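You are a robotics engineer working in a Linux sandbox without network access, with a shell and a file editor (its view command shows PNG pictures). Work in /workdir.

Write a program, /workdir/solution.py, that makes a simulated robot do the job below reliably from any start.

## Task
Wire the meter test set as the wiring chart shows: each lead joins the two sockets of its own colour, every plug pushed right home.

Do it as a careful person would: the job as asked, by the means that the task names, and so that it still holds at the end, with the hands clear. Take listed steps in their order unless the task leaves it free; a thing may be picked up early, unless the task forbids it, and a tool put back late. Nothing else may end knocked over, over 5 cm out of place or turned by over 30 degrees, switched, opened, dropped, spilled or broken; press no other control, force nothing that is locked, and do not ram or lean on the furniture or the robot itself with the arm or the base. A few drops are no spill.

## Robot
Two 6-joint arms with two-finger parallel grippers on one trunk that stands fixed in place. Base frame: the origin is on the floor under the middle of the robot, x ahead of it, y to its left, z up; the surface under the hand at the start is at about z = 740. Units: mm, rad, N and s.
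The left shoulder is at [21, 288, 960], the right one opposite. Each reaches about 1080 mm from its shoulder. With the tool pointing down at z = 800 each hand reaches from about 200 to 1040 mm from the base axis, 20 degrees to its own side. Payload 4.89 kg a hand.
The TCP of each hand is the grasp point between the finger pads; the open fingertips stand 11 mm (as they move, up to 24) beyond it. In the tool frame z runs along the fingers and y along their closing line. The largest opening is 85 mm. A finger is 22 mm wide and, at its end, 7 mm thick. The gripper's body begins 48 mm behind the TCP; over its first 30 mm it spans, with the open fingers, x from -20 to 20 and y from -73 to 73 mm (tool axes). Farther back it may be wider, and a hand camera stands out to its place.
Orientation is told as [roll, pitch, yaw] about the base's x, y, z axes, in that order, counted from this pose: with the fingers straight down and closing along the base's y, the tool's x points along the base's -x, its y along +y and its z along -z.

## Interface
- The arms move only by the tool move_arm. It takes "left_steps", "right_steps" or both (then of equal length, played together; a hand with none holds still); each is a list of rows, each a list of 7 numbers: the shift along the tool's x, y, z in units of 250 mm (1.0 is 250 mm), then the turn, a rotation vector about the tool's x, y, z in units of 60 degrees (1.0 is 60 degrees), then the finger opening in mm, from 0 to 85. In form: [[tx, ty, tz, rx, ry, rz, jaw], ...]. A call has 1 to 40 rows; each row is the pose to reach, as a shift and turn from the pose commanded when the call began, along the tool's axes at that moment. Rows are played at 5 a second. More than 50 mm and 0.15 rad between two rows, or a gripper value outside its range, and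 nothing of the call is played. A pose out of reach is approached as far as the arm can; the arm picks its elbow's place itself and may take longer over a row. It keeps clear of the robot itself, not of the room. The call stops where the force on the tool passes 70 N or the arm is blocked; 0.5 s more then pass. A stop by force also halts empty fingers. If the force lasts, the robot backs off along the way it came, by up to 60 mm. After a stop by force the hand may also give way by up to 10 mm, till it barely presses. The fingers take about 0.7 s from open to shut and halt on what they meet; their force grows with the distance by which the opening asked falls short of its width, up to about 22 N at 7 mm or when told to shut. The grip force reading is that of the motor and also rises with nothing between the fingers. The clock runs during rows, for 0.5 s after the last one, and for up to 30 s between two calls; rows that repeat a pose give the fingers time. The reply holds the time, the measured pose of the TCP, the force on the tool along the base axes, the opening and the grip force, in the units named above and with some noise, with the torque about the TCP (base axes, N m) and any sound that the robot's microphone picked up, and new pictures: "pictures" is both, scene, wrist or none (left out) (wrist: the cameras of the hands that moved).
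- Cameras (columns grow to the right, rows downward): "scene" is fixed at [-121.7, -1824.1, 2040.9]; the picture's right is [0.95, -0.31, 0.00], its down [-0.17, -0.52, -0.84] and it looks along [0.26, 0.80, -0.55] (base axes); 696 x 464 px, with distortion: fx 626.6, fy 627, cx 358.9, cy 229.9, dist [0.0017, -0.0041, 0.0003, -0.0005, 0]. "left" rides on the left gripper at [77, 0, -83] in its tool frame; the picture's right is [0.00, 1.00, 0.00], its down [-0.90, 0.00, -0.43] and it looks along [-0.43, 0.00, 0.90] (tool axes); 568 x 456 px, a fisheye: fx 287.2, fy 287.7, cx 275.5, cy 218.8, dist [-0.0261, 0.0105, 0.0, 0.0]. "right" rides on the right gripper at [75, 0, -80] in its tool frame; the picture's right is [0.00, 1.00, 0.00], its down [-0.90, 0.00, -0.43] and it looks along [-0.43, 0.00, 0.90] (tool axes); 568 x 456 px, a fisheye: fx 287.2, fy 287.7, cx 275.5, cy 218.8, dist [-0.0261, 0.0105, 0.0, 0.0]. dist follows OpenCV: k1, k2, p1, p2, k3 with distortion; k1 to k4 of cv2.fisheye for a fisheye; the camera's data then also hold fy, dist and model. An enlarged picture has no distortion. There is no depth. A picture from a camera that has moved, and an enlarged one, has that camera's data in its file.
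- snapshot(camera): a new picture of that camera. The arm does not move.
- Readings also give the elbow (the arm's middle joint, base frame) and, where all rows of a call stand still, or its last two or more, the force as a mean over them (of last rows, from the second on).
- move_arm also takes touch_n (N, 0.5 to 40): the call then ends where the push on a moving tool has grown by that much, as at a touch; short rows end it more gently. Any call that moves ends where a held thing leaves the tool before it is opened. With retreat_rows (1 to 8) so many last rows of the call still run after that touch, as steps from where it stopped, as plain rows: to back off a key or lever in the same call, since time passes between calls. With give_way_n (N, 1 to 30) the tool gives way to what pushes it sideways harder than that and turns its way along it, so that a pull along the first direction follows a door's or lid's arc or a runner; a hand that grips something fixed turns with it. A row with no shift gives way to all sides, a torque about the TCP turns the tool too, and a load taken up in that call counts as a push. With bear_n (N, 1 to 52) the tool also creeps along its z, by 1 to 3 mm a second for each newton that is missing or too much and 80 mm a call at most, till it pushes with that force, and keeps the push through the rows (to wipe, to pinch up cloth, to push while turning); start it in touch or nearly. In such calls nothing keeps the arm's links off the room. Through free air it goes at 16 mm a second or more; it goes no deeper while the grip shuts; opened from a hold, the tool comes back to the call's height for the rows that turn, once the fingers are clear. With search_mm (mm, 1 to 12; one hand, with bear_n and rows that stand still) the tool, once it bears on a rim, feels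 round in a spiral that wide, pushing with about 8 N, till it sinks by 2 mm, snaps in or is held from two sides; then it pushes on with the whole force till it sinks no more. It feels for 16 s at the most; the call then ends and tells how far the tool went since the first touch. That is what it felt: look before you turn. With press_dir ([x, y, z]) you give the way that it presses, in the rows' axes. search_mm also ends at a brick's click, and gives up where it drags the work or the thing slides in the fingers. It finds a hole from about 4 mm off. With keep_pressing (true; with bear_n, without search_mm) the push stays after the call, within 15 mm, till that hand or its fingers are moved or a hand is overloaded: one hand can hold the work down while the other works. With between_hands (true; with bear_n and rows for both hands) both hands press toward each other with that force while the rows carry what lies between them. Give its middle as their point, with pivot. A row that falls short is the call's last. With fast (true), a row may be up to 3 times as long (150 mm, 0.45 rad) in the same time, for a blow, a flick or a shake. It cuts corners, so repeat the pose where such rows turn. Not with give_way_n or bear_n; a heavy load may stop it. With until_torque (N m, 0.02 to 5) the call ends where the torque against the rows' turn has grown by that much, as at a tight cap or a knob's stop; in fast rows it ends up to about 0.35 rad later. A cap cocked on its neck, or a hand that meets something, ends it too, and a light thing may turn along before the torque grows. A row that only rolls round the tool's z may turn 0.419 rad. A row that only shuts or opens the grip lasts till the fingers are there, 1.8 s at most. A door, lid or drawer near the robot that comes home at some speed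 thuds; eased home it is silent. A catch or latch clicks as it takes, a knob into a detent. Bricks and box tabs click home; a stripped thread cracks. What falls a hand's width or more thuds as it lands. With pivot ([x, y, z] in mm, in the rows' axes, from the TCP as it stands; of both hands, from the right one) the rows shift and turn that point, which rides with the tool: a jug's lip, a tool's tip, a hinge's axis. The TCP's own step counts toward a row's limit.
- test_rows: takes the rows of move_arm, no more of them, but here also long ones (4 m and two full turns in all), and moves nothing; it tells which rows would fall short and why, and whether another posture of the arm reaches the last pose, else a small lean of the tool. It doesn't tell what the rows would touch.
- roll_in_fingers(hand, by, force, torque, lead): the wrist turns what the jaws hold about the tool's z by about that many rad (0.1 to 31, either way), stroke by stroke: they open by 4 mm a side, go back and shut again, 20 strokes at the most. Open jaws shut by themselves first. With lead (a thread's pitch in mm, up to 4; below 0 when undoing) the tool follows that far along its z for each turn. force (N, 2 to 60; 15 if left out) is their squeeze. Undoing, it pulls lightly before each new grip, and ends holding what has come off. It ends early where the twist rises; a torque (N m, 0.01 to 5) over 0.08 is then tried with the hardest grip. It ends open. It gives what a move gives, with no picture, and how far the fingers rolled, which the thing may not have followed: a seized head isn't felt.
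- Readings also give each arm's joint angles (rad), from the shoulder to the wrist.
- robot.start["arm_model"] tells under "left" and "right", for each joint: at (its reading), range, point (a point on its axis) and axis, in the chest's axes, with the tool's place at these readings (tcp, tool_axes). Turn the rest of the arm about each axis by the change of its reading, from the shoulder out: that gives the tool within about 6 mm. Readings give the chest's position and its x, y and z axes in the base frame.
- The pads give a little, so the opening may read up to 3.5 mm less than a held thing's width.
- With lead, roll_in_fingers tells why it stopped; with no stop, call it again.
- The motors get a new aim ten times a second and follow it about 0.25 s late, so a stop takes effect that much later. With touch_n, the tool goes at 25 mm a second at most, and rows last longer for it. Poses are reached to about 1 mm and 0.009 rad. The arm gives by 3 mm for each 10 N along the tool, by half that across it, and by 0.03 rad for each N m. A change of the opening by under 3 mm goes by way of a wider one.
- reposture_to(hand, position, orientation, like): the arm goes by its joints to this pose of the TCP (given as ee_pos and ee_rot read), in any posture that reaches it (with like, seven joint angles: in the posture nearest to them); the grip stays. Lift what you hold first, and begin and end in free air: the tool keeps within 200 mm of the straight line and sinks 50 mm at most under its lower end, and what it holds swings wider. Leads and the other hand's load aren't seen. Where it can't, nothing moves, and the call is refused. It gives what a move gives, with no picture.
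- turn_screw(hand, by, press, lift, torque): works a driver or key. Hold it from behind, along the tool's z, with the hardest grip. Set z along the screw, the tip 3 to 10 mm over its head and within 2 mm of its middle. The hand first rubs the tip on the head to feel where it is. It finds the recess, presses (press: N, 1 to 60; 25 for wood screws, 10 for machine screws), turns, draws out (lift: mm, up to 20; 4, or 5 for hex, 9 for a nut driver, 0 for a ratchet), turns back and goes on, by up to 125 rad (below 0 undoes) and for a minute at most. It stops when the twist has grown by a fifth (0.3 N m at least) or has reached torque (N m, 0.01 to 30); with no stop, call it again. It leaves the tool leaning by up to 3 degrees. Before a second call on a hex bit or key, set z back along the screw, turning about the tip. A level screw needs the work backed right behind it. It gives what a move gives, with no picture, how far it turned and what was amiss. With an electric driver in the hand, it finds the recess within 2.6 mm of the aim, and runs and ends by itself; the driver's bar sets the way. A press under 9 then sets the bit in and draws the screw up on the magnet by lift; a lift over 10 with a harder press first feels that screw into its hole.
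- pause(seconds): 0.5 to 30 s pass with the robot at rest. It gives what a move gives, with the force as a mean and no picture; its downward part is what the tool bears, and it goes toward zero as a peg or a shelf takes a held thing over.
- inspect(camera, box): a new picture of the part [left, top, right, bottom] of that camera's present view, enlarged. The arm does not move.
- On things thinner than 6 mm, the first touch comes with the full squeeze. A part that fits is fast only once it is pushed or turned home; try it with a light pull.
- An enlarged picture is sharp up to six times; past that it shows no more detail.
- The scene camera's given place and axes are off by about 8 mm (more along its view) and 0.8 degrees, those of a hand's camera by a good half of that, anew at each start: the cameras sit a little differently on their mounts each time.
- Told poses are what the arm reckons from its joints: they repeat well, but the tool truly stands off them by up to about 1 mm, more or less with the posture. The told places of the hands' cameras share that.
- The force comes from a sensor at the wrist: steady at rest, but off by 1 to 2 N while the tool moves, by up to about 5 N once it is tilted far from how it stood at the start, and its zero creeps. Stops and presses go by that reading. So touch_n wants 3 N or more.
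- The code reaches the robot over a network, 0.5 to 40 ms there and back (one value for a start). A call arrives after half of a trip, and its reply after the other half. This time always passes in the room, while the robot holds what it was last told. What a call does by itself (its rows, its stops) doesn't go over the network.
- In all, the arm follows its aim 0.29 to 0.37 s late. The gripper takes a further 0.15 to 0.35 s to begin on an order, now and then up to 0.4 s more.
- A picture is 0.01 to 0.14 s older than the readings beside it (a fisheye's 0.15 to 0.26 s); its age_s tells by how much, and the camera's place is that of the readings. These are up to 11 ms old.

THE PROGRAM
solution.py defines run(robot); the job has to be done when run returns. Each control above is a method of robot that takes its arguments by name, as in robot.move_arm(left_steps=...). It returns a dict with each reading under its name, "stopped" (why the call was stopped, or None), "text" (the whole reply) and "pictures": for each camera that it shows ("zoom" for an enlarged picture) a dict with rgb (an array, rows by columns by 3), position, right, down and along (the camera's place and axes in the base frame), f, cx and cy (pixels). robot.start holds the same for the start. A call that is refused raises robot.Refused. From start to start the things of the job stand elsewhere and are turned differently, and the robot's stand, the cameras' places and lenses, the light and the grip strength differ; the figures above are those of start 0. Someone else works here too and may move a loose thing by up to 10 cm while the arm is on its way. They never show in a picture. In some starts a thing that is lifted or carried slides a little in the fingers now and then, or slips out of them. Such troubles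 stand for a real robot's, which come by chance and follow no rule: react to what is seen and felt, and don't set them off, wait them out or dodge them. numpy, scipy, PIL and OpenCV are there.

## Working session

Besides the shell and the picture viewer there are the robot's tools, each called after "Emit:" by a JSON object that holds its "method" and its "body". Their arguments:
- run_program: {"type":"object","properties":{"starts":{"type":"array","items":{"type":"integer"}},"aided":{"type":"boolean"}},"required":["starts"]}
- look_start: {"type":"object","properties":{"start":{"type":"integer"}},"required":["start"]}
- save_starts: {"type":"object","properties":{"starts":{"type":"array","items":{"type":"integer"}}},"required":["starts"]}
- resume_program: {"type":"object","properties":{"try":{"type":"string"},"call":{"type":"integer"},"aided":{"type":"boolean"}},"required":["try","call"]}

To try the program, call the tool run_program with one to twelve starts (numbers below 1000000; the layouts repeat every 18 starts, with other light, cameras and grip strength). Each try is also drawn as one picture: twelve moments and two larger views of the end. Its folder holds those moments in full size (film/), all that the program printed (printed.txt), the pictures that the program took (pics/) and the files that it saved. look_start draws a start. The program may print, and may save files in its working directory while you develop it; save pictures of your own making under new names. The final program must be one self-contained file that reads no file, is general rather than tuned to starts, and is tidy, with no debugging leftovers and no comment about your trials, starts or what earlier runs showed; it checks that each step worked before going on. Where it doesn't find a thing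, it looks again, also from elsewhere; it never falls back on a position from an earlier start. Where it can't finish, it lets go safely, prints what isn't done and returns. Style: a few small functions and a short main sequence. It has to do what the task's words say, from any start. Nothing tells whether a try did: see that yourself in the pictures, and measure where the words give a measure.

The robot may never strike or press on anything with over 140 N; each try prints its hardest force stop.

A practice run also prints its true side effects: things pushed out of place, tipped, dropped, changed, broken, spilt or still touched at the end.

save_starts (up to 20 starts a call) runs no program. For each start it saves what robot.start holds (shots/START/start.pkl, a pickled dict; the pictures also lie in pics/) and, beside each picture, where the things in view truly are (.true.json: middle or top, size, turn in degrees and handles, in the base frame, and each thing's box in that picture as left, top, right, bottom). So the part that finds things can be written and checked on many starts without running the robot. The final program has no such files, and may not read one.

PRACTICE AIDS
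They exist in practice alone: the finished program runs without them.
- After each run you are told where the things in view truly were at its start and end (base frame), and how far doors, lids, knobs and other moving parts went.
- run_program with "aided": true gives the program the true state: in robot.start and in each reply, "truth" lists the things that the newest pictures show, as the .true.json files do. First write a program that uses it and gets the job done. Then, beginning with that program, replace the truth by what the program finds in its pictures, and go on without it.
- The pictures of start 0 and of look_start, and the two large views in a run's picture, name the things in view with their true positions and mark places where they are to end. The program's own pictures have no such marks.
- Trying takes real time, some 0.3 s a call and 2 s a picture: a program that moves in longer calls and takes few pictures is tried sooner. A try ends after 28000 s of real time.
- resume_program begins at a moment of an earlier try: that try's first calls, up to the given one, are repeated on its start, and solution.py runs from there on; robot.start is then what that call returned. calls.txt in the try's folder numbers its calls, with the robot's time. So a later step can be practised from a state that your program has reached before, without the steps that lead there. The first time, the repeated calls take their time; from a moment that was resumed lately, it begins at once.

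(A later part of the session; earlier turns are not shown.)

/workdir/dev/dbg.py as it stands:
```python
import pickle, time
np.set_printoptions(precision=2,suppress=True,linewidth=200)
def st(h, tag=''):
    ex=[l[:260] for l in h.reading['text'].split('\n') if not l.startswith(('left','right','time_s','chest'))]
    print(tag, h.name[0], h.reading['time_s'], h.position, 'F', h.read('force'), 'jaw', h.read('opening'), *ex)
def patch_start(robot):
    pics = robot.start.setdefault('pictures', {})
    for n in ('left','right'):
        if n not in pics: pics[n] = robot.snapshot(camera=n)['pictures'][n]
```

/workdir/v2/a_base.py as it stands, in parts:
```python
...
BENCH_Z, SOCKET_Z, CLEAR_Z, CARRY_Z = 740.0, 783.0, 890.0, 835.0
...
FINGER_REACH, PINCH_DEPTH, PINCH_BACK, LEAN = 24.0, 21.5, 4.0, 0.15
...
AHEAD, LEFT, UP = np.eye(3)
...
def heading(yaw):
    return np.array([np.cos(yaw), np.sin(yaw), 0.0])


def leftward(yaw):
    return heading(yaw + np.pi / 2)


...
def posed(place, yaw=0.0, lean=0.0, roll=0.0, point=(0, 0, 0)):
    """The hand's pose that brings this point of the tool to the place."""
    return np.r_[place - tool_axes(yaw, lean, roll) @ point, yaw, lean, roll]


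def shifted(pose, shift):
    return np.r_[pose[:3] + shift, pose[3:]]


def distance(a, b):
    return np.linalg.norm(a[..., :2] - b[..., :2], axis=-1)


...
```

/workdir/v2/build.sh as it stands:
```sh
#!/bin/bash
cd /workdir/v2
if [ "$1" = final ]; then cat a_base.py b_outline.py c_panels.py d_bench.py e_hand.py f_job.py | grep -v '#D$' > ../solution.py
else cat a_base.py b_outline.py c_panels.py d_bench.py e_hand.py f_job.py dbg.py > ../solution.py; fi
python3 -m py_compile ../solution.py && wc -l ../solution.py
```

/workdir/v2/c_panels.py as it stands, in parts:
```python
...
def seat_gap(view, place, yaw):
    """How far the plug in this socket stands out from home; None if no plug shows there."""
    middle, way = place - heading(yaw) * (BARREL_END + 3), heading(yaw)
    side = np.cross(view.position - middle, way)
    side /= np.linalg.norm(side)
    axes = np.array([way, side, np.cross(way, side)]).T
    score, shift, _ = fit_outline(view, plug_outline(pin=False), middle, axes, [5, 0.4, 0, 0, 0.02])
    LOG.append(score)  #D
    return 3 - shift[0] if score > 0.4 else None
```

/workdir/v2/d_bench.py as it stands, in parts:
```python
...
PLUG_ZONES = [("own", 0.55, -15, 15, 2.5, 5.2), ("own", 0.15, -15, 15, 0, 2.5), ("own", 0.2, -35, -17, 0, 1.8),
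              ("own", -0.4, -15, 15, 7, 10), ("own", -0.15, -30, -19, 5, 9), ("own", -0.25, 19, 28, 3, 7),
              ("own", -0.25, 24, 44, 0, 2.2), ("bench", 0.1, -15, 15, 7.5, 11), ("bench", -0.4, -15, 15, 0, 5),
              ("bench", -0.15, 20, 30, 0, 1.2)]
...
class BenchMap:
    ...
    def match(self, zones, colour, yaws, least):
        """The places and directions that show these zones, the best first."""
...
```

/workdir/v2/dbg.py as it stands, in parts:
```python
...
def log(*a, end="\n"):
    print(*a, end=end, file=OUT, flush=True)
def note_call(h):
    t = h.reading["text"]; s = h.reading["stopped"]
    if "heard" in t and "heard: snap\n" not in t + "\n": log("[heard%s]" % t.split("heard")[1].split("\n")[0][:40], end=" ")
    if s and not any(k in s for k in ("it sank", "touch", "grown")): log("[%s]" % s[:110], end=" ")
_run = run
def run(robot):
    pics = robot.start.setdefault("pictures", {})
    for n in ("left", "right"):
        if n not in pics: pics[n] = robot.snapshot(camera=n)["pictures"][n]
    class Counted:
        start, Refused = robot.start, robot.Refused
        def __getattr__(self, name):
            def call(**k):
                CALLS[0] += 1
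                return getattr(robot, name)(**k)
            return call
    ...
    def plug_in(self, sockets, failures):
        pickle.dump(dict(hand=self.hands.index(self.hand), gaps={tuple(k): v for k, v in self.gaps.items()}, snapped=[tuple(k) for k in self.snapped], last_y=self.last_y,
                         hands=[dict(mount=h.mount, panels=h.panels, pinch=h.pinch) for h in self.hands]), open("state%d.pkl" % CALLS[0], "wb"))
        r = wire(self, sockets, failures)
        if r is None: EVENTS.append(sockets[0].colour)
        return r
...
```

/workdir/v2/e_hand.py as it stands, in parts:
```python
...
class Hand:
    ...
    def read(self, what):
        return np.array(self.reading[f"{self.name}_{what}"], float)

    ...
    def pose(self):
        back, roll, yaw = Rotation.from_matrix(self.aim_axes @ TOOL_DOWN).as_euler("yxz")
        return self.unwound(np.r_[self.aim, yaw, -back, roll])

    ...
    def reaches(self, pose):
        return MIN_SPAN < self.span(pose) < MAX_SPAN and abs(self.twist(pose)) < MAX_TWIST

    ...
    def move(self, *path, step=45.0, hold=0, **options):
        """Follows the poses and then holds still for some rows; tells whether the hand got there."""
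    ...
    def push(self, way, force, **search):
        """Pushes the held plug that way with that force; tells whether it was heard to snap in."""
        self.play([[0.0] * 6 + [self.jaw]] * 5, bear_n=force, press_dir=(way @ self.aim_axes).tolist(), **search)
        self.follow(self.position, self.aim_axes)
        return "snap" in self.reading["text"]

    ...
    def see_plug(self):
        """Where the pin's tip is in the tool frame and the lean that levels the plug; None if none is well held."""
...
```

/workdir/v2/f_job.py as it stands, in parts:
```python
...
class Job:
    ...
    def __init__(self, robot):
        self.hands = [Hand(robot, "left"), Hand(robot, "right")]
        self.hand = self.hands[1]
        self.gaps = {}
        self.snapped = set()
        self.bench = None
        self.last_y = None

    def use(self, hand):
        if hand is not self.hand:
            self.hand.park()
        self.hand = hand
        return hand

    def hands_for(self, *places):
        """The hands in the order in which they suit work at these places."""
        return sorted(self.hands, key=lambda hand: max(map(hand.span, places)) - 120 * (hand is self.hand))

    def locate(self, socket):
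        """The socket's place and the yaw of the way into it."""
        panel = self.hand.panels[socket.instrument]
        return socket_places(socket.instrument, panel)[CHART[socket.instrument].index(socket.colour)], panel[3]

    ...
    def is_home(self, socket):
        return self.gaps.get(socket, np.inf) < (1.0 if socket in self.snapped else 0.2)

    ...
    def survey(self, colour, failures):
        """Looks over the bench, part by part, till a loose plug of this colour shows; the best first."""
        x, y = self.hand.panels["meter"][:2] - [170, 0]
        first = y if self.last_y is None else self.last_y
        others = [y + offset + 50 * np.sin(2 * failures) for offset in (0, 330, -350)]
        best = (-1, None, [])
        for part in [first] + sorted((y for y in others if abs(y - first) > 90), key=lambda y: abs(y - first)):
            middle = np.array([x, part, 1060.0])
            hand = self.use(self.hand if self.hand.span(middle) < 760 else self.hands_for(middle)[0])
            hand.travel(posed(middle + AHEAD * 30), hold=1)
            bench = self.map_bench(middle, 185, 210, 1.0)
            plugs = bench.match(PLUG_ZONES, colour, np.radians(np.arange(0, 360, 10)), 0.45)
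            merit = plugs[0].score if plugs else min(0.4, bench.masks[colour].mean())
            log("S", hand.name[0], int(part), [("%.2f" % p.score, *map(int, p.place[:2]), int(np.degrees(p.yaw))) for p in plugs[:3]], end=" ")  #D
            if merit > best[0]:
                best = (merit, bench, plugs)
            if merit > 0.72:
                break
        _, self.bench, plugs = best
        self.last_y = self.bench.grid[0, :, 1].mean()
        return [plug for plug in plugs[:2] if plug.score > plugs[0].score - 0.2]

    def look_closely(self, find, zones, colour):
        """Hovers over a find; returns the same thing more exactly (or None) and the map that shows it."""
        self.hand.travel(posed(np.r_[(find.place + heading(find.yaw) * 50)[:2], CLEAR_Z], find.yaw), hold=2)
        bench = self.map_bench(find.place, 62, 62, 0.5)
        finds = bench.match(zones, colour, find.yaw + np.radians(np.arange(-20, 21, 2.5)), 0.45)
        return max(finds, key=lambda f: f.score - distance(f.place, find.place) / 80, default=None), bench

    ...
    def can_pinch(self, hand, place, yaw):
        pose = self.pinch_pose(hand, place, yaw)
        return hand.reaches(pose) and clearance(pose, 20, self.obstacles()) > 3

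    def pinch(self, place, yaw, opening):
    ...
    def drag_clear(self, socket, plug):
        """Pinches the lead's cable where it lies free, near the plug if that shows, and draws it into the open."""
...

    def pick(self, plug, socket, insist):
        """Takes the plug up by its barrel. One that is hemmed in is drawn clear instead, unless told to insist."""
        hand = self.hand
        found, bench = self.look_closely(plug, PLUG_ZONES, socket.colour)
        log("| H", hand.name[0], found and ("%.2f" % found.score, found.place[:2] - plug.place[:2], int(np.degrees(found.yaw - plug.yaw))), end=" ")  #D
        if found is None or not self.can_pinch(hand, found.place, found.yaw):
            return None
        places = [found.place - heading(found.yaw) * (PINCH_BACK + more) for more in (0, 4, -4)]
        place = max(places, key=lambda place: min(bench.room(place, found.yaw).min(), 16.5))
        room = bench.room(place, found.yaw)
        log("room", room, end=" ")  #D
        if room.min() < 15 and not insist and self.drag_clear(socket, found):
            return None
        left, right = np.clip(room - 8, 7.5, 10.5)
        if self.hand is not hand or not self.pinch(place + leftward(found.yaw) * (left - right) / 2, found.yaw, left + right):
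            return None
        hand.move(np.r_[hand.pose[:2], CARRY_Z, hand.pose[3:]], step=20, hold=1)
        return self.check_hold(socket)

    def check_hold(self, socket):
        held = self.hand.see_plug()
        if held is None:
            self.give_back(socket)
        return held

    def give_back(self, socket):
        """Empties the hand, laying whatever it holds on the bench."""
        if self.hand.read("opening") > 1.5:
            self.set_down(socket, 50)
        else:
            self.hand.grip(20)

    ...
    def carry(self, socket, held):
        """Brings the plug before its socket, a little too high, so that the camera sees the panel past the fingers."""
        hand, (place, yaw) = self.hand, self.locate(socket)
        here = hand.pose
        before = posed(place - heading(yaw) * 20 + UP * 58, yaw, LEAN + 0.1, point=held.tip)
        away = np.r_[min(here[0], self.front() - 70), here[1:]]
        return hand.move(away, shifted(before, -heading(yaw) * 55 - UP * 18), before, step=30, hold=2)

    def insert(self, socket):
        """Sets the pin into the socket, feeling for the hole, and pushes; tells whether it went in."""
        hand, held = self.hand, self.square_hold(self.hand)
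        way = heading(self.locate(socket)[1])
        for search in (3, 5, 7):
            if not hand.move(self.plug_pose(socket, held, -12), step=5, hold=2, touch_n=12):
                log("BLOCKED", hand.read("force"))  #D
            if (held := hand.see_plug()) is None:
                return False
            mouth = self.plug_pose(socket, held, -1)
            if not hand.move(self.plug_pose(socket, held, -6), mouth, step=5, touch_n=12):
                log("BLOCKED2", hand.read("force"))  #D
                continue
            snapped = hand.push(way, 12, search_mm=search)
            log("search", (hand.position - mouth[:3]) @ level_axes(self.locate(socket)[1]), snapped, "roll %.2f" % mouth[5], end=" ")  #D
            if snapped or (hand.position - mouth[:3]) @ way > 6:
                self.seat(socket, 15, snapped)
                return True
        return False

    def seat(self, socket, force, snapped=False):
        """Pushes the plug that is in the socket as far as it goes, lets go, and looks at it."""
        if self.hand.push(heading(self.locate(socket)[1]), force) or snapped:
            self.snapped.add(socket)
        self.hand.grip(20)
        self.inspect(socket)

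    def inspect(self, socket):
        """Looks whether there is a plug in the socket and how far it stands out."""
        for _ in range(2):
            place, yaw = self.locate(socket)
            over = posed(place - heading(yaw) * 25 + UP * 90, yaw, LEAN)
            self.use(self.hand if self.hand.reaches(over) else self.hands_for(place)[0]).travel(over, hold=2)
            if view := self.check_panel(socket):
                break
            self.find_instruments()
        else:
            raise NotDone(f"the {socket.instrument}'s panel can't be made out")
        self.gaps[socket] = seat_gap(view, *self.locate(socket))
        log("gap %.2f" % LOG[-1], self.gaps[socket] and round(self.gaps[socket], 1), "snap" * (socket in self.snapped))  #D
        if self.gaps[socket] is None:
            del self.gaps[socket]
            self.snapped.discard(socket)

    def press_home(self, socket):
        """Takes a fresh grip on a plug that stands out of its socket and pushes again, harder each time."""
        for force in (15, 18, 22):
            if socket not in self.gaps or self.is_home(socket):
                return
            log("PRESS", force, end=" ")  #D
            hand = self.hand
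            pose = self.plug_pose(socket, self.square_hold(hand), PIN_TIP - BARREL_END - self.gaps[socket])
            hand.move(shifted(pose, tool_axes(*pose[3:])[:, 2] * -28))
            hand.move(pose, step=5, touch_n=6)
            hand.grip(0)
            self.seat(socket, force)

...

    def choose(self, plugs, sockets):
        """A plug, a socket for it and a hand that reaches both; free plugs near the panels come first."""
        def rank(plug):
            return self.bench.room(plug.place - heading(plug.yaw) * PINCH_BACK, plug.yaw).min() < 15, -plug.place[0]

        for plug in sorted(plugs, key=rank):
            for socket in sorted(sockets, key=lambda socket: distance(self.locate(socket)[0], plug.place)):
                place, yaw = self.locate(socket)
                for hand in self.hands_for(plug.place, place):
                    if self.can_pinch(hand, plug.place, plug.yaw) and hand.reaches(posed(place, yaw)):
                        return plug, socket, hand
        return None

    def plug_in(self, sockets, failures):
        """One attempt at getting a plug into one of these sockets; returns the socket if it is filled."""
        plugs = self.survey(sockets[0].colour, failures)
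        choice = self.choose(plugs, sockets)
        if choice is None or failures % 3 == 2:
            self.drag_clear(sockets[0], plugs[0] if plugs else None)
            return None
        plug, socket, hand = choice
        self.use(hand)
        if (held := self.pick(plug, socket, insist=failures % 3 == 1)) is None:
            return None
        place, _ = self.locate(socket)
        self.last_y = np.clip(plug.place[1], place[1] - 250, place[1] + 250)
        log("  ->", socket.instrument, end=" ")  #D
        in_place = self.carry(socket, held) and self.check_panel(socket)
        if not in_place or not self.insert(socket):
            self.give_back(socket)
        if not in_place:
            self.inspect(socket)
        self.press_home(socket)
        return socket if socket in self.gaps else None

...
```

View /workdir/v/m.png

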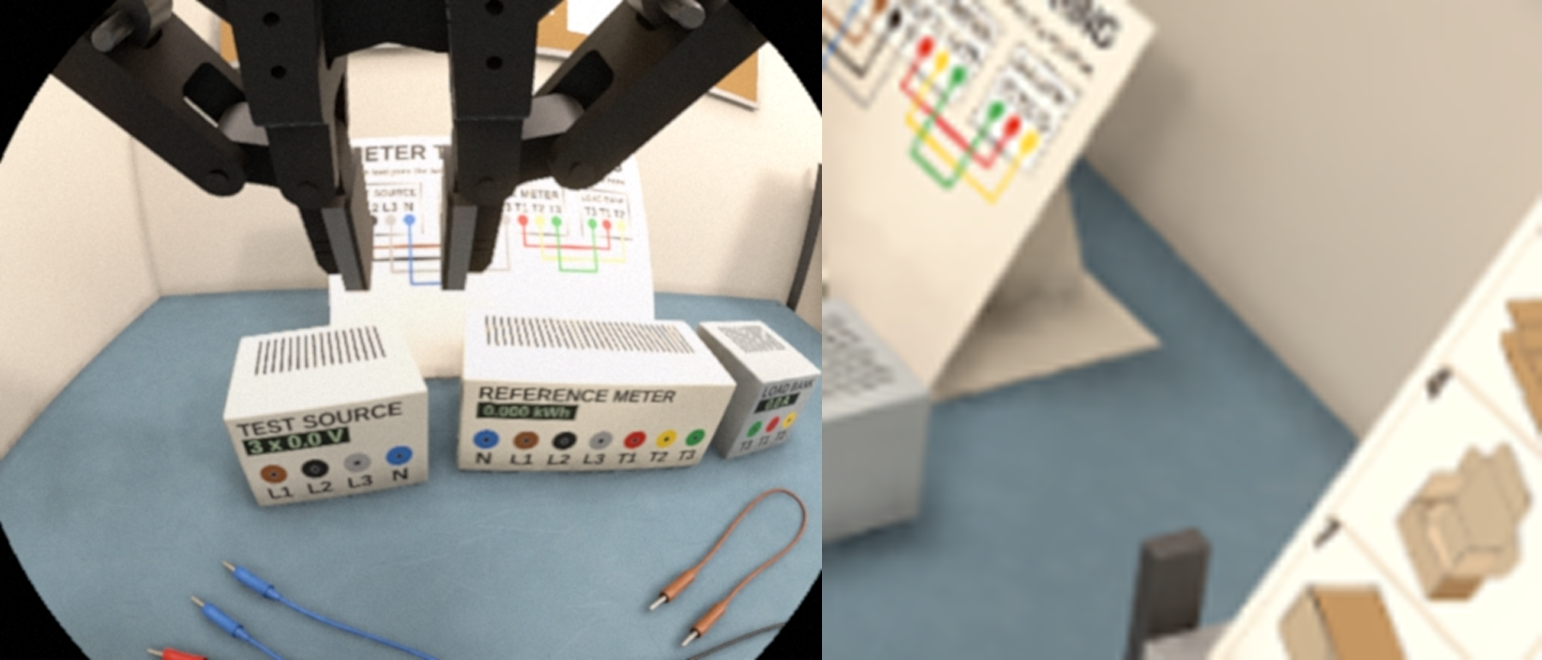

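```bash
cd /workdir && python3 - <<'EOF'
p='v2/f_job.py'; s=open(p).read()
def rep(a,b,cnt=1):
    global s
    assert s.count(a)==cnt,(a,s.count(a))
    s=s.replace(a,b)
rep("        self.snapped = set()\n","")
rep("return self.gaps.get(socket, np.inf) < (1.0 if socket in self.snapped else 0.2)","return self.gaps.get(socket, np.inf) < 1.0")
rep("            if merit > 0.72:\n","            if merit > 0.72 + 0.08 * failures:\n")
rep("return [plug for plug in plugs[:2] if plug.score > plugs[0].score - 0.2]","return [plug for plug in plugs[:3] if plug.score > plugs[0].score - 0.2]")
rep('''    def pick(self, plug, socket, insist):
        """Takes the plug up by its barrel. One that is hemmed in is drawn clear instead, unless told to insist."""
        hand = self.hand
        found, bench = self.look_closely(plug, PLUG_ZONES, socket.colour)
        log("| H", hand.name[0], found and ("%.2f" % found.score, found.place[:2] - plug.place[:2], int(np.degrees(found.yaw - plug.yaw))), end=" ")  #D
        if found is None or not self.can_pinch(hand, found.place, found.yaw):
            return None
        places = [found.place - heading(found.yaw) * (PINCH_BACK + more) for more in (0, 4, -4)]
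        place = max(places, key=lambda place: min(bench.room(place, found.yaw).min(), 16.5))
        room = bench.room(place, found.yaw)
        log("room", room, end=" ")  #D
        if room.min() < 15 and not insist and self.drag_clear(socket, found):
            return None
        left, right = np.clip(room - 8, 7.5, 10.5)
        if self.hand is not hand or not self.pinch(place + leftward(found.yaw) * (left - right) / 2, found.yaw, left + right):
            return None
        hand.move(np.r_[hand.pose[:2], CARRY_Z, hand.pose[3:]], step=20, hold=1)
        return self.check_hold(socket)

    def check_hold(self, socket):
        held = self.hand.see_plug()
        if held is None:
            self.give_back(socket)
        return held
''','''    def pick(self, plug, bench, socket, insist):
        """Takes the plug up by its barrel. One that is hemmed in is drawn clear instead, unless told to insist."""
        hand = self.hand
        places = [plug.place - heading(plug.yaw) * (PINCH_BACK + more) for more in (0, -4, 3)]
        place = max(places, key=lambda place: min(bench.room(place, plug.yaw).min(), 16))
        room = bench.room(place, plug.yaw)
        log("room", room, end=" ")  #D
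        if room.min() < 15 and not insist and self.drag_clear(socket, plug):
            return None
        left, right = np.clip(room - 8, 7.5, 10.5)
        place = place + leftward(plug.yaw) * (left - right) / 2
        if self.hand is not hand or not self.pinch(place, plug.yaw, left + right):
            return None
        hand.move(np.r_[hand.pose[:2], CARRY_Z, hand.pose[3:]], step=20, hold=1)
        if (held := hand.see_plug()) is None:
            self.give_back(socket)
        return held
''')
rep("before = posed(place - heading(yaw) * 20 + UP * 58, yaw, LEAN + 0.1, point=held.tip)","before = posed(place - heading(yaw) * 20 + UP * 72, yaw, LEAN + 0.1, point=held.tip)")
rep("shifted(before, -heading(yaw) * 55 - UP * 18)","shifted(before, -heading(yaw) * 55 - UP * 10)")
rep("                self.seat(socket, 15, snapped)\n","                self.seat(socket, 15)\n")
rep('''    def seat(self, socket, force, snapped=False):''','''    def seat(self, socket, force):''')
rep('''        if self.hand.push(heading(self.locate(socket)[1]), force) or snapped:
            self.snapped.add(socket)
''','''        self.hand.push(heading(self.locate(socket)[1]), force)
''')
rep(''', self.gaps[socket] and round(self.gaps[socket], 1), "snap" * (socket in self.snapped))  #D''',''', self.gaps[socket] and round(self.gaps[socket], 1))  #D''')
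rep("            self.snapped.discard(socket)\n","")
rep('''        for force in (15, 18, 22):
            if socket not in self.gaps or self.is_home(socket):
''','''        for force, slack in ((15, 0.3), (18, 0.7), (22, 1.0)):
            if self.gaps.get(socket, 0) < slack:
''')
a=s.index("    def choose(self"); b=s.index("        place, _ = self.locate(socket)\n        self.last_y")
s=s[:a]+'''    def choose(self, plugs, sockets):
        """Checks the plugs from close by, free ones near the panels first, with a hand that also reaches a socket.

        Returns the first that can be pinched, the map that shows it and its socket. False finds leave the list.
        """
        def rank(plug):
            return self.bench.room(plug.place - heading(plug.yaw) * PINCH_BACK, plug.yaw).min() < 15, -plug.place[0]

        for plug in sorted(plugs, key=rank):
            nearest = sorted(sockets, key=lambda socket: distance(self.locate(socket)[0], plug.place))
            ways = [(socket, hand) for socket in nearest for hand in self.hands_for(plug.place, self.locate(socket)[0])
                    if self.can_pinch(hand, plug.place, plug.yaw) and hand.reaches(posed(*self.locate(socket)))]
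            for socket, hand in ways[:1]:
                self.use(hand)
                found, bench = self.look_closely(plug, PLUG_ZONES, socket.colour)
                log("| H", hand.name[0], found and ("%.2f" % found.score, found.place[:2] - plug.place[:2], int(np.degrees(found.yaw - plug.yaw))), end=" ")  #D
                if found is None:
                    plugs[:] = [other for other in plugs if other is not plug]
                elif self.can_pinch(hand, found.place, found.yaw):
                    return found, bench, socket
        return None

    def plug_in(self, sockets, failures):
        """One attempt at getting a plug into one of these sockets; returns the socket if it is filled."""
        plugs = self.survey(sockets[0].colour, failures)
        choice = self.choose(plugs, sockets) if failures % 3 < 2 else None
        if choice is None:
            self.drag_clear(sockets[0], plugs[0] if plugs else None)
            return None
        plug, bench, socket = choice
        if (held := self.pick(plug, bench, socket, insist=failures % 3 == 1)) is None:
            return None
'''+s[b:]
open(p,'w').write(s)

p='v2/c_panels.py'; s=open(p).read()
rep("return 3 - shift[0] if score > 0.4 else None","return 3 - shift[0] if score > 0.36 else None")
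open(p,'w').write(s)

p='v2/dbg.py'; s=open(p).read()
rep('''    if "heard" in t and "heard: snap\\n" not in t + "\\n": log("[heard%s]" % t.split("heard")[1].split("\\n")[0][:40], end=" ")
    if s and not any(k in s for k in ("it sank", "touch", "grown")): log("[%s]" % s[:110], end=" ")
''','''    if "heard" in t: log("[%s]" % t.split("heard")[1].split("\\n")[0][2:40], end=" ")
    if s and "as much as was asked" in s: log("[T]", end=" ")
    elif s and not any(k in s for k in ("it sank", "touch", "grown")): log("[!%s]" % s[:110], end=" ")
''')
rep(" snapped=[tuple(k) for k in self.snapped],","")
rep("    class Counted:","    robot.inspect(camera='scene', box=[350, 130, 480, 260])\n    class Counted:")
open(p,'w').write(s)
EOF
v2/build.sh
cat > dev/sm.py <<'EOF'
"""summary of runs: only the odd lines"""
import sys,re,glob
for run in sorted(sum((glob.glob(f'/workdir/runs/{a}*') if '_' not in a else [f'/workdir/runs/{a}'] for a in sys.argv[1:]),[]),key=lambda r:(r.split('/')[-1][:3],int(r.split('start')[-1]))):
    t=open(run+'/log.txt').read().replace('array','').replace("'",'')
    t=re.sub(r'\[stopped in row \d+ \(\w+ hand\): the force on the tool changed by as much[^]]*\]','[T]',t)
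    parts=re.split(r'\n(?=[A-Z]{3,} \d+ t\d+)',t)
    head=parts[0]
    mis=re.findall(r'\] (\d\.\d\d) \[',head)
    gaps=re.findall(r'gap (\S+) (\S+)',t)
    pan=[float(x) for x in re.findall(r'panel (\d\.\d\d)',t)]
    held=[float(x) for x in re.findall(r'held (\d\.\d\d)',t)]
    print('==',run.split('/')[-1],'misfit',mis,'n',len(parts)-1,'minpanel',min(pan or [0]),'minheld',min(held or [0]),'mingapscore',min([g[0] for g in gaps] or [0]),'snaps',t.count('[snap]'))
    print('   last gaps',' '.join(g[1] for g in gaps[-16:]))
    if len(mis)!=2 or '!' in head: print('  ',re.sub(r'\s+',' ',head)[:700])
    for p in parts[1:]:
        p=re.sub(r'\s+',' ',p)
        k=p.find('gap '); first=p if k<0 else p[:k+14]; rest='' if k<0 else p[k+14:]
        odd=re.search(r'DRAG|None|no plug|BLOCKED|\[!|short|no cable|thud|pop|Trace|set down',p) or not re.match(r'\w+ 0',p) or p.count('search')!=1
        rest=re.sub(r'panel \S+ \[[^]]*\] gap \S+ (\S+)',r'g\1',rest)
        if odd:
            q=re.sub(r'held (\S+) \[([^]]*)\] (p\S+) jaw \S+ \[[^]]*\]',r'held \1 [\2] \3',first)
            q=re.sub(r', \(\[[^]]*\]\), -?\d+\)',')',q)
            print('  ',(q+rest)[:900])
        elif 'PRESS' in p: print('  ',p[:22],'..',first[-14:],rest[:300])
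EOF
python3 dev/sm.py 010 | cut -c1-260 | head -20
```

```text
918 ../solution.py
== 010_start0 misfit ['0.06', '0.13'] n 19 minpanel 0.44 minheld 0.58 mingapscore 0.52 snaps 0
   last gaps -0.6 -0.4 -0.4 -0.3 -0.5 -0.1 -0.0 0.4 0.1 -0.4 -0.0 -0.1 -0.4 -0.5 -0.4 -0.4
   BROWN 0 t88 c53 S r -9 .. gap 0.61 0.8 P RESS 15 g-0.5 
   BLACK 0 t174 c102 S r  .. gap 0.57 6.0 P RESS 15 g-0.1 snap 
   BLUE 0 t352 c198 S l 237 [(0.99, 492, 223, 70)] DRAG l [480.1 188.7] (0.97, ([482.1, 193.7])) [T] down 0.3 open 12 set down [340.4 24.2] 
   BLUE 1 t380 c211 S l 237 [(0.89, 345, 56, 140), (0.59, 421, 102, 170)] | H r (0.99) room [19.5 19.5] [T] down 0.1 open 21 held 0.65 [ 2. -1.4 -0.3] p1 -> meter panel 0.46 [-0.7 -0.2 0. ] held 0.64 [ 2.9 1.4 -0.5] p1 search [18.3 0.2 -0. ] True roll 0.15 pan
   GREEN 0 t507 c275 S r -29 [(0.76, 471, -40, 310), (0.76, 388, 102, 110), (0.75, 376, 91, 119)] | H r None 
   GREEN 1 t513 c279 S r -29 [(0.76, 469, -39, 310), (0.76, 376, 91, 119), (0.73, 389, 100, 110)] | H r None 
   GREEN 2 t520 c283 S r -29 [(0.75, 473, -42, 310), (0.75, 376, 91, 119), (0.74, 388, 102, 110)] DRAG r [438.6 -0.8] (0.84, ([435.6, 1.7])) [T] down 0.4 open 12 set down [ 370.5 -161.5] [T] 
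   GREEN 3 t547 c295 S r -29 [(0.88, 367, -32, 119), (0.61, 396, -62, 110), (0.54, 410, -89, 300)] | H r (0.93) room [19.5 10.5] DRAG r [412.6 -91.8] (0.76, ([412.1, -89.8])) [T] down 0.3 open 12 set down [ 370.6 -161.4] 
   GREEN 4 t575 c309 S r -29 [(0.95, 352, -135, 150), (0.85, 369, -33, 130), (0.52, 483, -80, 80)] | H r (1.00) room [19.5 19.5] [T] down 0.0 open 21 held 0.75 [-0.6 -0.9 -0.5] p1 -> meter panel 0.48 [-0.1 0.1 0.5] held 0.68 [ 0.2 0.8 -0.2] p0 search [18.4 0.2
== 010_start5 misfit ['0.06', '0.05'] n 19 minpanel 0.43 minheld 0.58 mingapscore 0.46 snaps 0
   last gaps 2.8 -0.4 -0.5 -0.1 -0.3 -0.3 0.2 -0.1 -0.1 -0.3 -0.4 -0.1 0.4 -0.5 -0.3 -0.3
   BLUE 0 t338 c184 S l 450 [(0.99, 693, 464, 110)] DRAG l [710. 414.8] (1.00, ([714.5, 403.8])) [T] down 0.6 open 12 set down [512.6 244.5] [T] 
   BLUE 1 t356 c196 S l 450 [(0.98, 693, 464, 110)] DRAG l [709. 419.8] (1.00, ([705. , 431.8])) [T] down 0.5 open 12 set down [512.6 244.5] [T] 
   BLUE 2 t376 c208 S l 450 [(0.99, 692, 465, 110)] DRAG l [707. 423.8] (1.00, ([704.5, 432.8])) [T] down -0.3 open 12 set down [512.6 244.5] [T] 
   BLUE 3 t395 c220 S l 450 [(0.99, 692, 464, 110)] DRAG l [708. 420.8] (1.00, ([704. , 433.3])) [T] down -0.3 open 12 set down [512.6 244.5] [T] 
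   BLUE 4 t421 c232 S l 450 [(0.83, 600, 377, 119)] | H l (0.95) room [19.5 7.5] [T] down 2.1 open 18 held 0.68 [ 0.5 1.3 -1.2] p4 -> meter panel 0.59 [-0.3 0.2 -0. ] held 0.69 [ 0.8 -0.7 -0.5] p4 search [14.5 0.9 -0.4] False roll 0.45 panel 0.75 [0.1 0.1 0.1]
   RED 0 t505 c274 S l 306 [(0.91, 580, 374, 110)] DRAG l [595. 322.6] (1.00, ([598.5, 307.6])) [T] down 0.6 open 12 set down [549.3 93.1] 
   RED 1 t534 c287 S l 306 [(0.96, 552, 167, 119)] | H r (1.00) room [19.5 19.5] [T] down -1.2 open 21 held 0.66 [ 3.3 0.5 -2. ] p0 -> load panel 0.43 [-0.1 0.1 0.1] held 0.64 [ 1.8 -0.6 -0.9] p1 search [20.3 0.3 -0.5] True roll 0.00 panel 0.80 [ 0.6 -0.2 -0. 
```

Emit:
{"method": "run_program", "body": {"starts": [1,2,3,4,6,7,8,9]}}

```text
start 1: the program ran to its end; ended at 871 s after 465 calls; force stops 0; side effects: none; picture: runs/011_start1/film.png
truly, at the start (base frame, mm): brown test lead middle [544.0, -51.0, 745.0]; brown test plug middle [538.0, 71.0, 746.0], turned -6.0 degrees; brown test plug middle [580.0, 67.0, 746.0], turned -6.0 degrees; black test lead middle [494.0, -50.0, 748.0]; black test plug middle [471.0, 71.0, 746.0], turned -15.0 degrees; black test plug middle [510.0, 71.0, 746.0], turned 0.0 degrees; grey test lead middle [439.0, -356.0, 744.0]; grey test plug middle [550.0, -307.0, 746.0], turned -75.0 degrees; grey test plug middle [561.0, -345.0, 746.0], turned -75.0 degrees; blue test lead middle [546.0, 182.0, 743.0]; blue test plug middle [541.0, 304.0, 746.0], turned -7.0 degrees; blue test plug middle [583.0, 298.0, 746.0], turned -8.0 degrees; red test lead middle [534.0, 291.0, 744.0]; red test plug middle [497.0, 407.0, 746.0], turned 11.0 degrees; red test plug middle [538.0, 415.0, 746.0], turned 11.0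 degrees; yellow test lead middle [448.0, 23.0, 743.0]
truly, at the end (base frame, mm): brown test lead middle [584.0, 211.0, 761.0]; brown test plug middle [694.0, 318.0, 782.0], turned -84.0 degrees; brown test plug middle [689.0, 110.0, 782.0], turned -91.0 degrees; black test lead middle [604.0, 173.0, 769.0]; black test plug middle [698.0, 285.0, 782.0], turned 95.0 degrees; black test plug middle [688.0, 76.0, 782.0], turned -91.0 degrees; grey test lead middle [615.0, 149.0, 779.0]; grey test plug middle [701.0, 251.0, 782.0], turned 96.0 degrees; grey test plug middle [687.0, 42.0, 782.0], turned -92.0 degrees; blue test lead middle [645.0, 101.0, 782.0]; blue test plug middle [704.0, 217.0, 782.0], turned -84.0 degrees; blue test plug middle [689.0, 144.0, 782.0], turned -89.0 degrees; red test lead middle [641.0, -46.0, 778.0]; red test plug middle [686.0, 8.0, 782.0], turned -91.0 degrees; red test plug middle [697.0, -168.0, 782.0], turned -92.0 degrees; yellow test lead middle [600.0, -118.0, 763.0]
retries: black blue blue red

start 2: the program ran to its end; ended at 757 s after 419 calls; force stops 0; side effects: none; picture: runs/011_start2/film.png
truly, at the start (base frame, mm): brown test lead middle [450.0, -150.0, 743.0]; brown test plug middle [435.0, -29.0, 746.0], turned 0.0 degrees; brown test plug middle [475.0, -29.0, 746.0], turned 0.0 degrees; black test lead middle [383.0, -150.0, 744.0]; black test plug middle [367.0, -29.0, 746.0], turned 0.0 degrees; black test plug middle [407.0, -29.0, 746.0], turned 0.0 degrees; grey test lead middle [321.0, -395.0, 743.0]; grey test plug middle [435.0, -437.0, 746.0], turned -118.0 degrees; grey test plug middle [416.0, -473.0, 746.0], turned -118.0 degrees; blue test lead middle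 [510.0, 192.0, 744.0]; blue test plug middle [469.0, 307.0, 746.0], turned 11.0 degrees; blue test plug middle [508.0, 315.0, 746.0], turned 11.0 degrees; red test lead middle [404.0, 166.0, 743.0]; red test plug middle [370.0, 283.0, 746.0], turned 8.0 degrees; red test plug middle [410.0, 288.0, 746.0], turned 8.0 degrees; yellow test lead middle [330.0, -77.0, 743.0]
truly, at the end (base frame, mm): brown test lead middle [483.0, 88.0, 764.0]; brown test plug middle [594.0, 211.0, 782.0], turned -86.0 degrees; brown test plug middle [568.0, 3.0, 782.0], turned -90.0 degrees; black test lead middle [505.0, 84.0, 767.0]; black test plug middle [596.0, 177.0, 782.0], turned -87.0 degrees; black test plug middle [568.0, -31.0, 782.0], turned -90.0 degrees; grey test lead middle [487.0, 42.0, 777.0]; grey test plug middle [568.0, -65.0, 782.0], turned -90.0 degrees; grey test plug middle [598.0, 143.0, 782.0], turned -88.0 degrees; blue test lead middle [507.0, 100.0, 767.0]; blue test plug middle [600.0, 110.0, 782.0], turned -87.0 degrees; blue test plug middle [568.0, 37.0, 782.0], turned -90.0 degrees; red test lead middle [469.0, -159.0, 777.0]; red test plug middle [567.0, -265.0, 782.0], turned -97.0 degrees; red test plug middle [568.0, -99.0, 782.0], turned -90.0 degrees; yellow test lead middle [488.0, -203.0, 774.0]
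retries: black yellow blue

start 3: the program ran to its end; ended at 668 s after 379 calls; force stops 0; side effects: none; picture: runs/011_start3/film.png
truly, at the start (base frame, mm): brown test lead middle [448.0, -148.0, 744.0]; brown test plug middle [437.0, -27.0, 746.0], turned -3.0 degrees; brown test plug middle [478.0, -28.0, 746.0], turned -3.0 degrees; black test lead middle [383.0, -150.0, 744.0]; black test plug middle [367.0, -29.0, 746.0], turned 0.0 degrees; black test plug middle [408.0, -29.0, 746.0], turned 0.0 degrees; grey test lead middle [295.0, -457.0, 743.0]; grey test plug middle [412.0, -423.0, 746.0], turned -82.0 degrees; grey test plug middle [417.0, -463.0, 746.0], turned -82.0 degrees; blue test lead middle [499.0, 149.0, 743.0]; blue test plug middle [454.0, 262.0, 746.0], turned 14.0 degrees; blue test plug middle [493.0, 272.0, 746.0], turned 14.0 degrees; red test lead middle [442.0, 78.0, 743.0]; red test plug middle [370.0, 176.0, 746.0], turned 28.0 degrees; red test plug middle [406.0, 195.0, 746.0], turned 28.0 degrees; yellow test lead middle [317.0, -162.0, 743.0]
truly, at the end (base frame, mm): brown test lead middle [459.0, 91.0, 764.0]; brown test plug middle [549.0, 220.0, 782.0], turned -84.0 degrees; brown test plug middle [576.0, 4.0, 782.0], turned -91.0 degrees; black test lead middle [457.0, 66.0, 764.0]; black test plug middle [553.0, 186.0, 782.0], turned -84.0 degrees; black test plug middle [576.0, -30.0, 782.0], turned -91.0 degrees; grey test lead middle [489.0, 58.0, 781.0]; grey test plug middle [556.0, 152.0, 782.0], turned -89.0 degrees; grey test plug middle [575.0, -64.0, 782.0], turned -91.0 degrees; blue test lead middle [467.0, 67.0, 779.0]; blue test plug middle [559.0, 118.0, 782.0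], turned -84.0 degrees; blue test plug middle [577.0, 38.0, 782.0], turned -90.0 degrees; red test lead middle [475.0, -169.0, 760.0]; red test plug middle [568.0, -280.0, 782.0], turned -90.0 degrees; red test plug middle [575.0, -98.0, 782.0], turned -91.0 degrees; yellow test lead middle [479.0, -224.0, 766.0]
retries:

start 4: the program ran to its end; ended at 1343 s after 723 calls; force stops 0; side effects: none; picture: runs/011_start4/film.png
truly, at the start (base frame, mm): brown test lead middle [591.0, -126.0, 743.0]; brown test plug middle [578.0, -5.0, 746.0], turned -3.0 degrees; brown test plug middle [618.0, -7.0, 746.0], turned -3.0 degrees; black test lead middle [522.0, 20.0, 744.0]; black test plug middle [547.0, 140.0, 746.0], turned -21.0 degrees; black test plug middle [585.0, 125.0, 746.0], turned -21.0 degrees; grey test lead middle [492.0, -331.0, 744.0]; grey test plug middle [613.0, -320.0, 746.0], turned -93.0 degrees; grey test plug middle [611.0, -360.0, 746.0], turned -94.0 degrees; blue test lead middle [603.0, 165.0, 743.0]; blue test plug middle [632.0, 284.0, 746.0], turned -23.0 degrees; blue test plug middle [669.0, 268.0, 746.0], turned -23.0 degrees; red test lead middle [482.0, 172.0, 743.0]; red test plug middle [478.0, 294.0, 746.0], turned -7.0 degrees; red test plug middle [517.0, 289.0, 746.0], turned -7.0 degrees; yellow test lead middle [513.0, -48.0, 744.0]
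truly, at the end (base frame, mm): brown test lead middle [640.0, 215.0, 767.0]; brown test plug middle [730.0, 314.0, 782.0], turned -88.0 degrees; brown test plug middle [715.0, 108.0, 782.0], turned -91.0 degrees; black test lead middle [618.0, 170.0, 765.0]; black test plug middle [731.0, 280.0, 782.0], turned -88.0 degrees; black test plug middle [714.0, 74.0, 782.0], turned -92.0 degrees; grey test lead middle [631.0, 147.0, 772.0]; grey test plug middle [714.0, 40.0, 782.0], turned -91.0 degrees; grey test plug middle [732.0, 246.0, 782.0], turned -89.0 degrees; blue test lead middle [614.0, 164.0, 766.0]; blue test plug middle [734.0, 212.0, 782.0], turned -87.0 degrees; blue test plug middle [716.0, 142.0, 782.0], turned 91.0 degrees; red test lead middle [633.0, -93.0, 769.0]; red test plug middle [720.0, -177.0, 782.0], turned -87.0 degrees; red test plug middle [713.0, 6.0, 782.0], turned -91.0 degrees; yellow test lead middle [627.0, -126.0, 769.0]
retries: black blue blue blue blue blue blue blue blue blue blue red red black

start 6: the program ran to its end; ended at 700 s after 378 calls; force stops 0; side effects: none; picture: runs/011_start6/film.png
truly, at the start (base frame, mm): brown test lead middle [550.0, -50.0, 743.0]; brown test plug middle [535.0, 71.0, 746.0], turned 0.0 degrees; brown test plug middle [575.0, 71.0, 746.0], turned 0.0 degrees; black test lead middle [482.0, -50.0, 743.0]; black test plug middle [467.0, 71.0, 746.0], turned 0.0 degrees; black test plug middle [507.0, 71.0, 746.0], turned 0.0 degrees; grey test lead middle [416.0, -370.0, 744.0]; grey test plug middle [531.0, -328.0, 746.0], turned -78.0 degrees; grey test plug middle [539.0, -367.0, 746.0], turned -78.0 degrees; blue test lead middle [579.0, 304.0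, 743.0]; blue test plug middle [542.0, 420.0, 746.0], turned 10.0 degrees; blue test plug middle [581.0, 427.0, 746.0], turned 10.0 degrees; red test lead middle [517.0, 200.0, 745.0]; red test plug middle [492.0, 320.0, 746.0], turned 2.0 degrees; red test plug middle [513.0, 319.0, 746.0], turned 9.0 degrees; yellow test lead middle [413.0, -99.0, 743.0]
truly, at the end (base frame, mm): brown test lead middle [599.0, 210.0, 764.0]; brown test plug middle [697.0, 111.0, 782.0], turned -98.0 degrees; brown test plug middle [668.0, 316.0, 782.0], turned -89.0 degrees; black test lead middle [575.0, 164.0, 761.0]; black test plug middle [668.0, 282.0, 782.0], turned -90.0 degrees; black test plug middle [693.0, 77.0, 782.0], turned -98.0 degrees; grey test lead middle [595.0, 170.0, 782.0]; grey test plug middle [668.0, 248.0, 782.0], turned 92.0 degrees; grey test plug middle [688.0, 44.0, 782.0], turned -98.0 degrees; blue test lead middle [608.0, 218.0, 772.0]; blue test plug middle [702.0, 145.0, 782.0], turned -98.0 degrees; blue test plug middle [668.0, 214.0, 782.0], turned -90.0 degrees; red test lead middle [572.0, -71.0, 766.0]; red test plug middle [668.0, -180.0, 782.0], turned -93.0 degrees; red test plug middle [684.0, 10.0, 782.0], turned -98.0 degrees; yellow test lead middle [585.0, -121.0, 768.0]
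retries:

start 7: the program ran to its end; ended at 708 s after 400 calls; force stops 0; side effects: none; picture: runs/011_start7/film.png
truly, at the start (base frame, mm): brown test lead middle [458.0, -178.0, 743.0]; brown test plug middle [438.0, -58.0, 746.0], turned 2.0 degrees; brown test plug middle [478.0, -57.0, 746.0], turned 2.0 degrees; black test lead middle [383.0, -150.0, 743.0]; black test plug middle [367.0, -29.0, 746.0], turned 0.0 degrees; black test plug middle [407.0, -29.0, 746.0], turned 0.0 degrees; grey test lead middle [309.0, -462.0, 743.0]; grey test plug middle [427.0, -433.0, 746.0], turned -84.0 degrees; grey test plug middle [431.0, -473.0, 746.0], turned -84.0 degrees; blue test lead middle [394.0, 97.0, 744.0]; blue test plug middle [446.0, 207.0, 746.0], turned -35.0 degrees; blue test plug middle [474.0, 188.0, 750.0], turned -22.0 degrees; red test lead middle [455.0, 162.0, 744.0]; red test plug middle [415.0, 278.0, 746.0], turned 10.0 degrees; red test plug middle [456.0, 285.0, 746.0], turned 10.0 degrees; yellow test lead middle [262.0, -245.0, 742.0]
truly, at the end (base frame, mm): brown test lead middle [481.0, 97.0, 767.0]; brown test plug middle [550.0, 200.0, 782.0], turned -88.0 degrees; brown test plug middle [576.0, -5.0, 782.0], turned -91.0 degrees; black test lead middle [455.0, 56.0, 761.0]; black test plug middle [551.0, 166.0, 782.0], turned -87.0 degrees; black test plug middle [575.0, -39.0, 782.0], turned -91.0 degrees; grey test lead middle [485.0, 48.0, 781.0]; grey test plug middle [553.0, 132.0, 782.0], turned 116.0 degrees; grey test plug middle [574.0, -73.0, 782.0], turned -92.0 degrees; blue test lead middle [501.0, -9.0, 776.0]; blue test plug middle [554.0, 98.0, 782.0], turned -87.0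 degrees; blue test plug middle [576.0, 29.0, 782.0], turned -91.0 degrees; red test lead middle [506.0, -135.0, 772.0]; red test plug middle [568.0, -279.0, 782.0], turned -91.0 degrees; red test plug middle [573.0, -107.0, 782.0], turned -91.0 degrees; yellow test lead middle [480.0, -234.0, 764.0]
retries: blue

start 8: the program ran to its end; ended at 672 s after 372 calls; force stops 0; side effects: none; picture: runs/011_start8/film.png
truly, at the start (base frame, mm): brown test lead middle [450.0, -150.0, 743.0]; brown test plug middle [435.0, -29.0, 746.0], turned 0.0 degrees; brown test plug middle [475.0, -29.0, 746.0], turned 0.0 degrees; black test lead middle [383.0, -150.0, 744.0]; black test plug middle [367.0, -29.0, 746.0], turned 0.0 degrees; black test plug middle [408.0, -29.0, 746.0], turned 0.0 degrees; grey test lead middle [341.0, -415.0, 744.0]; grey test plug middle [461.0, -436.0, 746.0], turned -108.0 degrees; grey test plug middle [448.0, -474.0, 746.0], turned -108.0 degrees; blue test lead middle [480.0, 181.0, 744.0]; blue test plug middle [453.0, 300.0, 746.0], turned 4.0 degrees; blue test plug middle [493.0, 303.0, 746.0], turned 4.0 degrees; red test lead middle [344.0, 102.0, 743.0]; red test plug middle [372.0, 221.0, 746.0], turned -22.0 degrees; red test plug middle [410.0, 206.0, 746.0], turned -22.0 degrees; yellow test lead middle [321.0, -150.0, 743.0]
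truly, at the end (base frame, mm): brown test lead middle [490.0, 108.0, 768.0]; brown test plug middle [606.0, 224.0, 782.0], turned -94.0 degrees; brown test plug middle [582.0, 6.0, 782.0], turned -87.0 degrees; black test lead middle [487.0, 85.0, 769.0]; black test plug middle [604.0, 191.0, 782.0], turned -94.0 degrees; black test plug middle [584.0, -28.0, 782.0], turned -87.0 degrees; grey test lead middle [500.0, 49.0, 771.0]; grey test plug middle [586.0, -62.0, 782.0], turned -87.0 degrees; grey test plug middle [601.0, 157.0, 782.0], turned -95.0 degrees; blue test lead middle [494.0, 113.0, 767.0]; blue test plug middle [580.0, 40.0, 782.0], turned -87.0 degrees; blue test plug middle [599.0, 123.0, 782.0], turned -95.0 degrees; red test lead middle [485.0, -189.0, 768.0]; red test plug middle [568.0, -280.0, 782.0], turned -90.0 degrees; red test plug middle [587.0, -96.0, 782.0], turned -86.0 degrees; yellow test lead middle [487.0, -223.0, 768.0]
retries:

start 9: the program ran to its end; ended at 1043 s after 567 calls; force stops 0; side effects: none; picture: runs/011_start9/film.png
truly, at the start (base frame, mm): brown test lead middle [600.0, -100.0, 743.0]; brown test plug middle [585.0, 21.0, 746.0], turned 0.0 degrees; brown test plug middle [625.0, 21.0, 746.0], turned 0.0 degrees; black test lead middle [533.0, -100.0, 744.0]; black test plug middle [517.0, 21.0, 746.0], turned 0.0 degrees; black test plug middle [558.0, 21.0, 746.0], turned 0.0 degrees; grey test lead middle [504.0, -364.0, 743.0]; grey test plug middle [622.0, -396.0, 746.0], turned -113.0 degrees; grey test plug middle [606.0, -432.0, 746.0], turned -113.0 degrees; blue test lead middle [550.0, 128.0, 743.0]; blue test plug middle [576.0, 238.0, 746.0], turned -21.0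 degrees; blue test plug middle [624.0, 237.0, 746.0], turned -23.0 degrees; red test lead middle [615.0, 261.0, 743.0]; red test plug middle [590.0, 382.0, 746.0], turned 3.0 degrees; red test plug middle [630.0, 382.0, 746.0], turned 1.0 degrees; yellow test lead middle [470.0, -120.0, 743.0]
truly, at the end (base frame, mm): brown test lead middle [629.0, 138.0, 763.0]; brown test plug middle [729.0, 257.0, 782.0], turned -87.0 degrees; brown test plug middle [740.0, 49.0, 782.0], turned -88.0 degrees; black test lead middle [652.0, 108.0, 773.0]; black test plug middle [731.0, 223.0, 782.0], turned -86.0 degrees; black test plug middle [741.0, 15.0, 782.0], turned -88.0 degrees; grey test lead middle [634.0, 80.0, 772.0]; grey test plug middle [742.0, -19.0, 782.0], turned -89.0 degrees; grey test plug middle [733.0, 189.0, 782.0], turned -87.0 degrees; blue test lead middle [641.0, 77.0, 778.0]; blue test plug middle [735.0, 155.0, 782.0], turned -84.0 degrees; blue test plug middle [739.0, 83.0, 782.0], turned -90.0 degrees; red test lead middle [625.0, -124.0, 762.0]; red test plug middle [718.0, -230.0, 782.0], turned 92.0 degrees; red test plug middle [743.0, -53.0, 782.0], turned -89.0 degrees; yellow test lead middle [639.0, -177.0, 765.0]
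retries: blue blue blue blue blue blue blue grey
```

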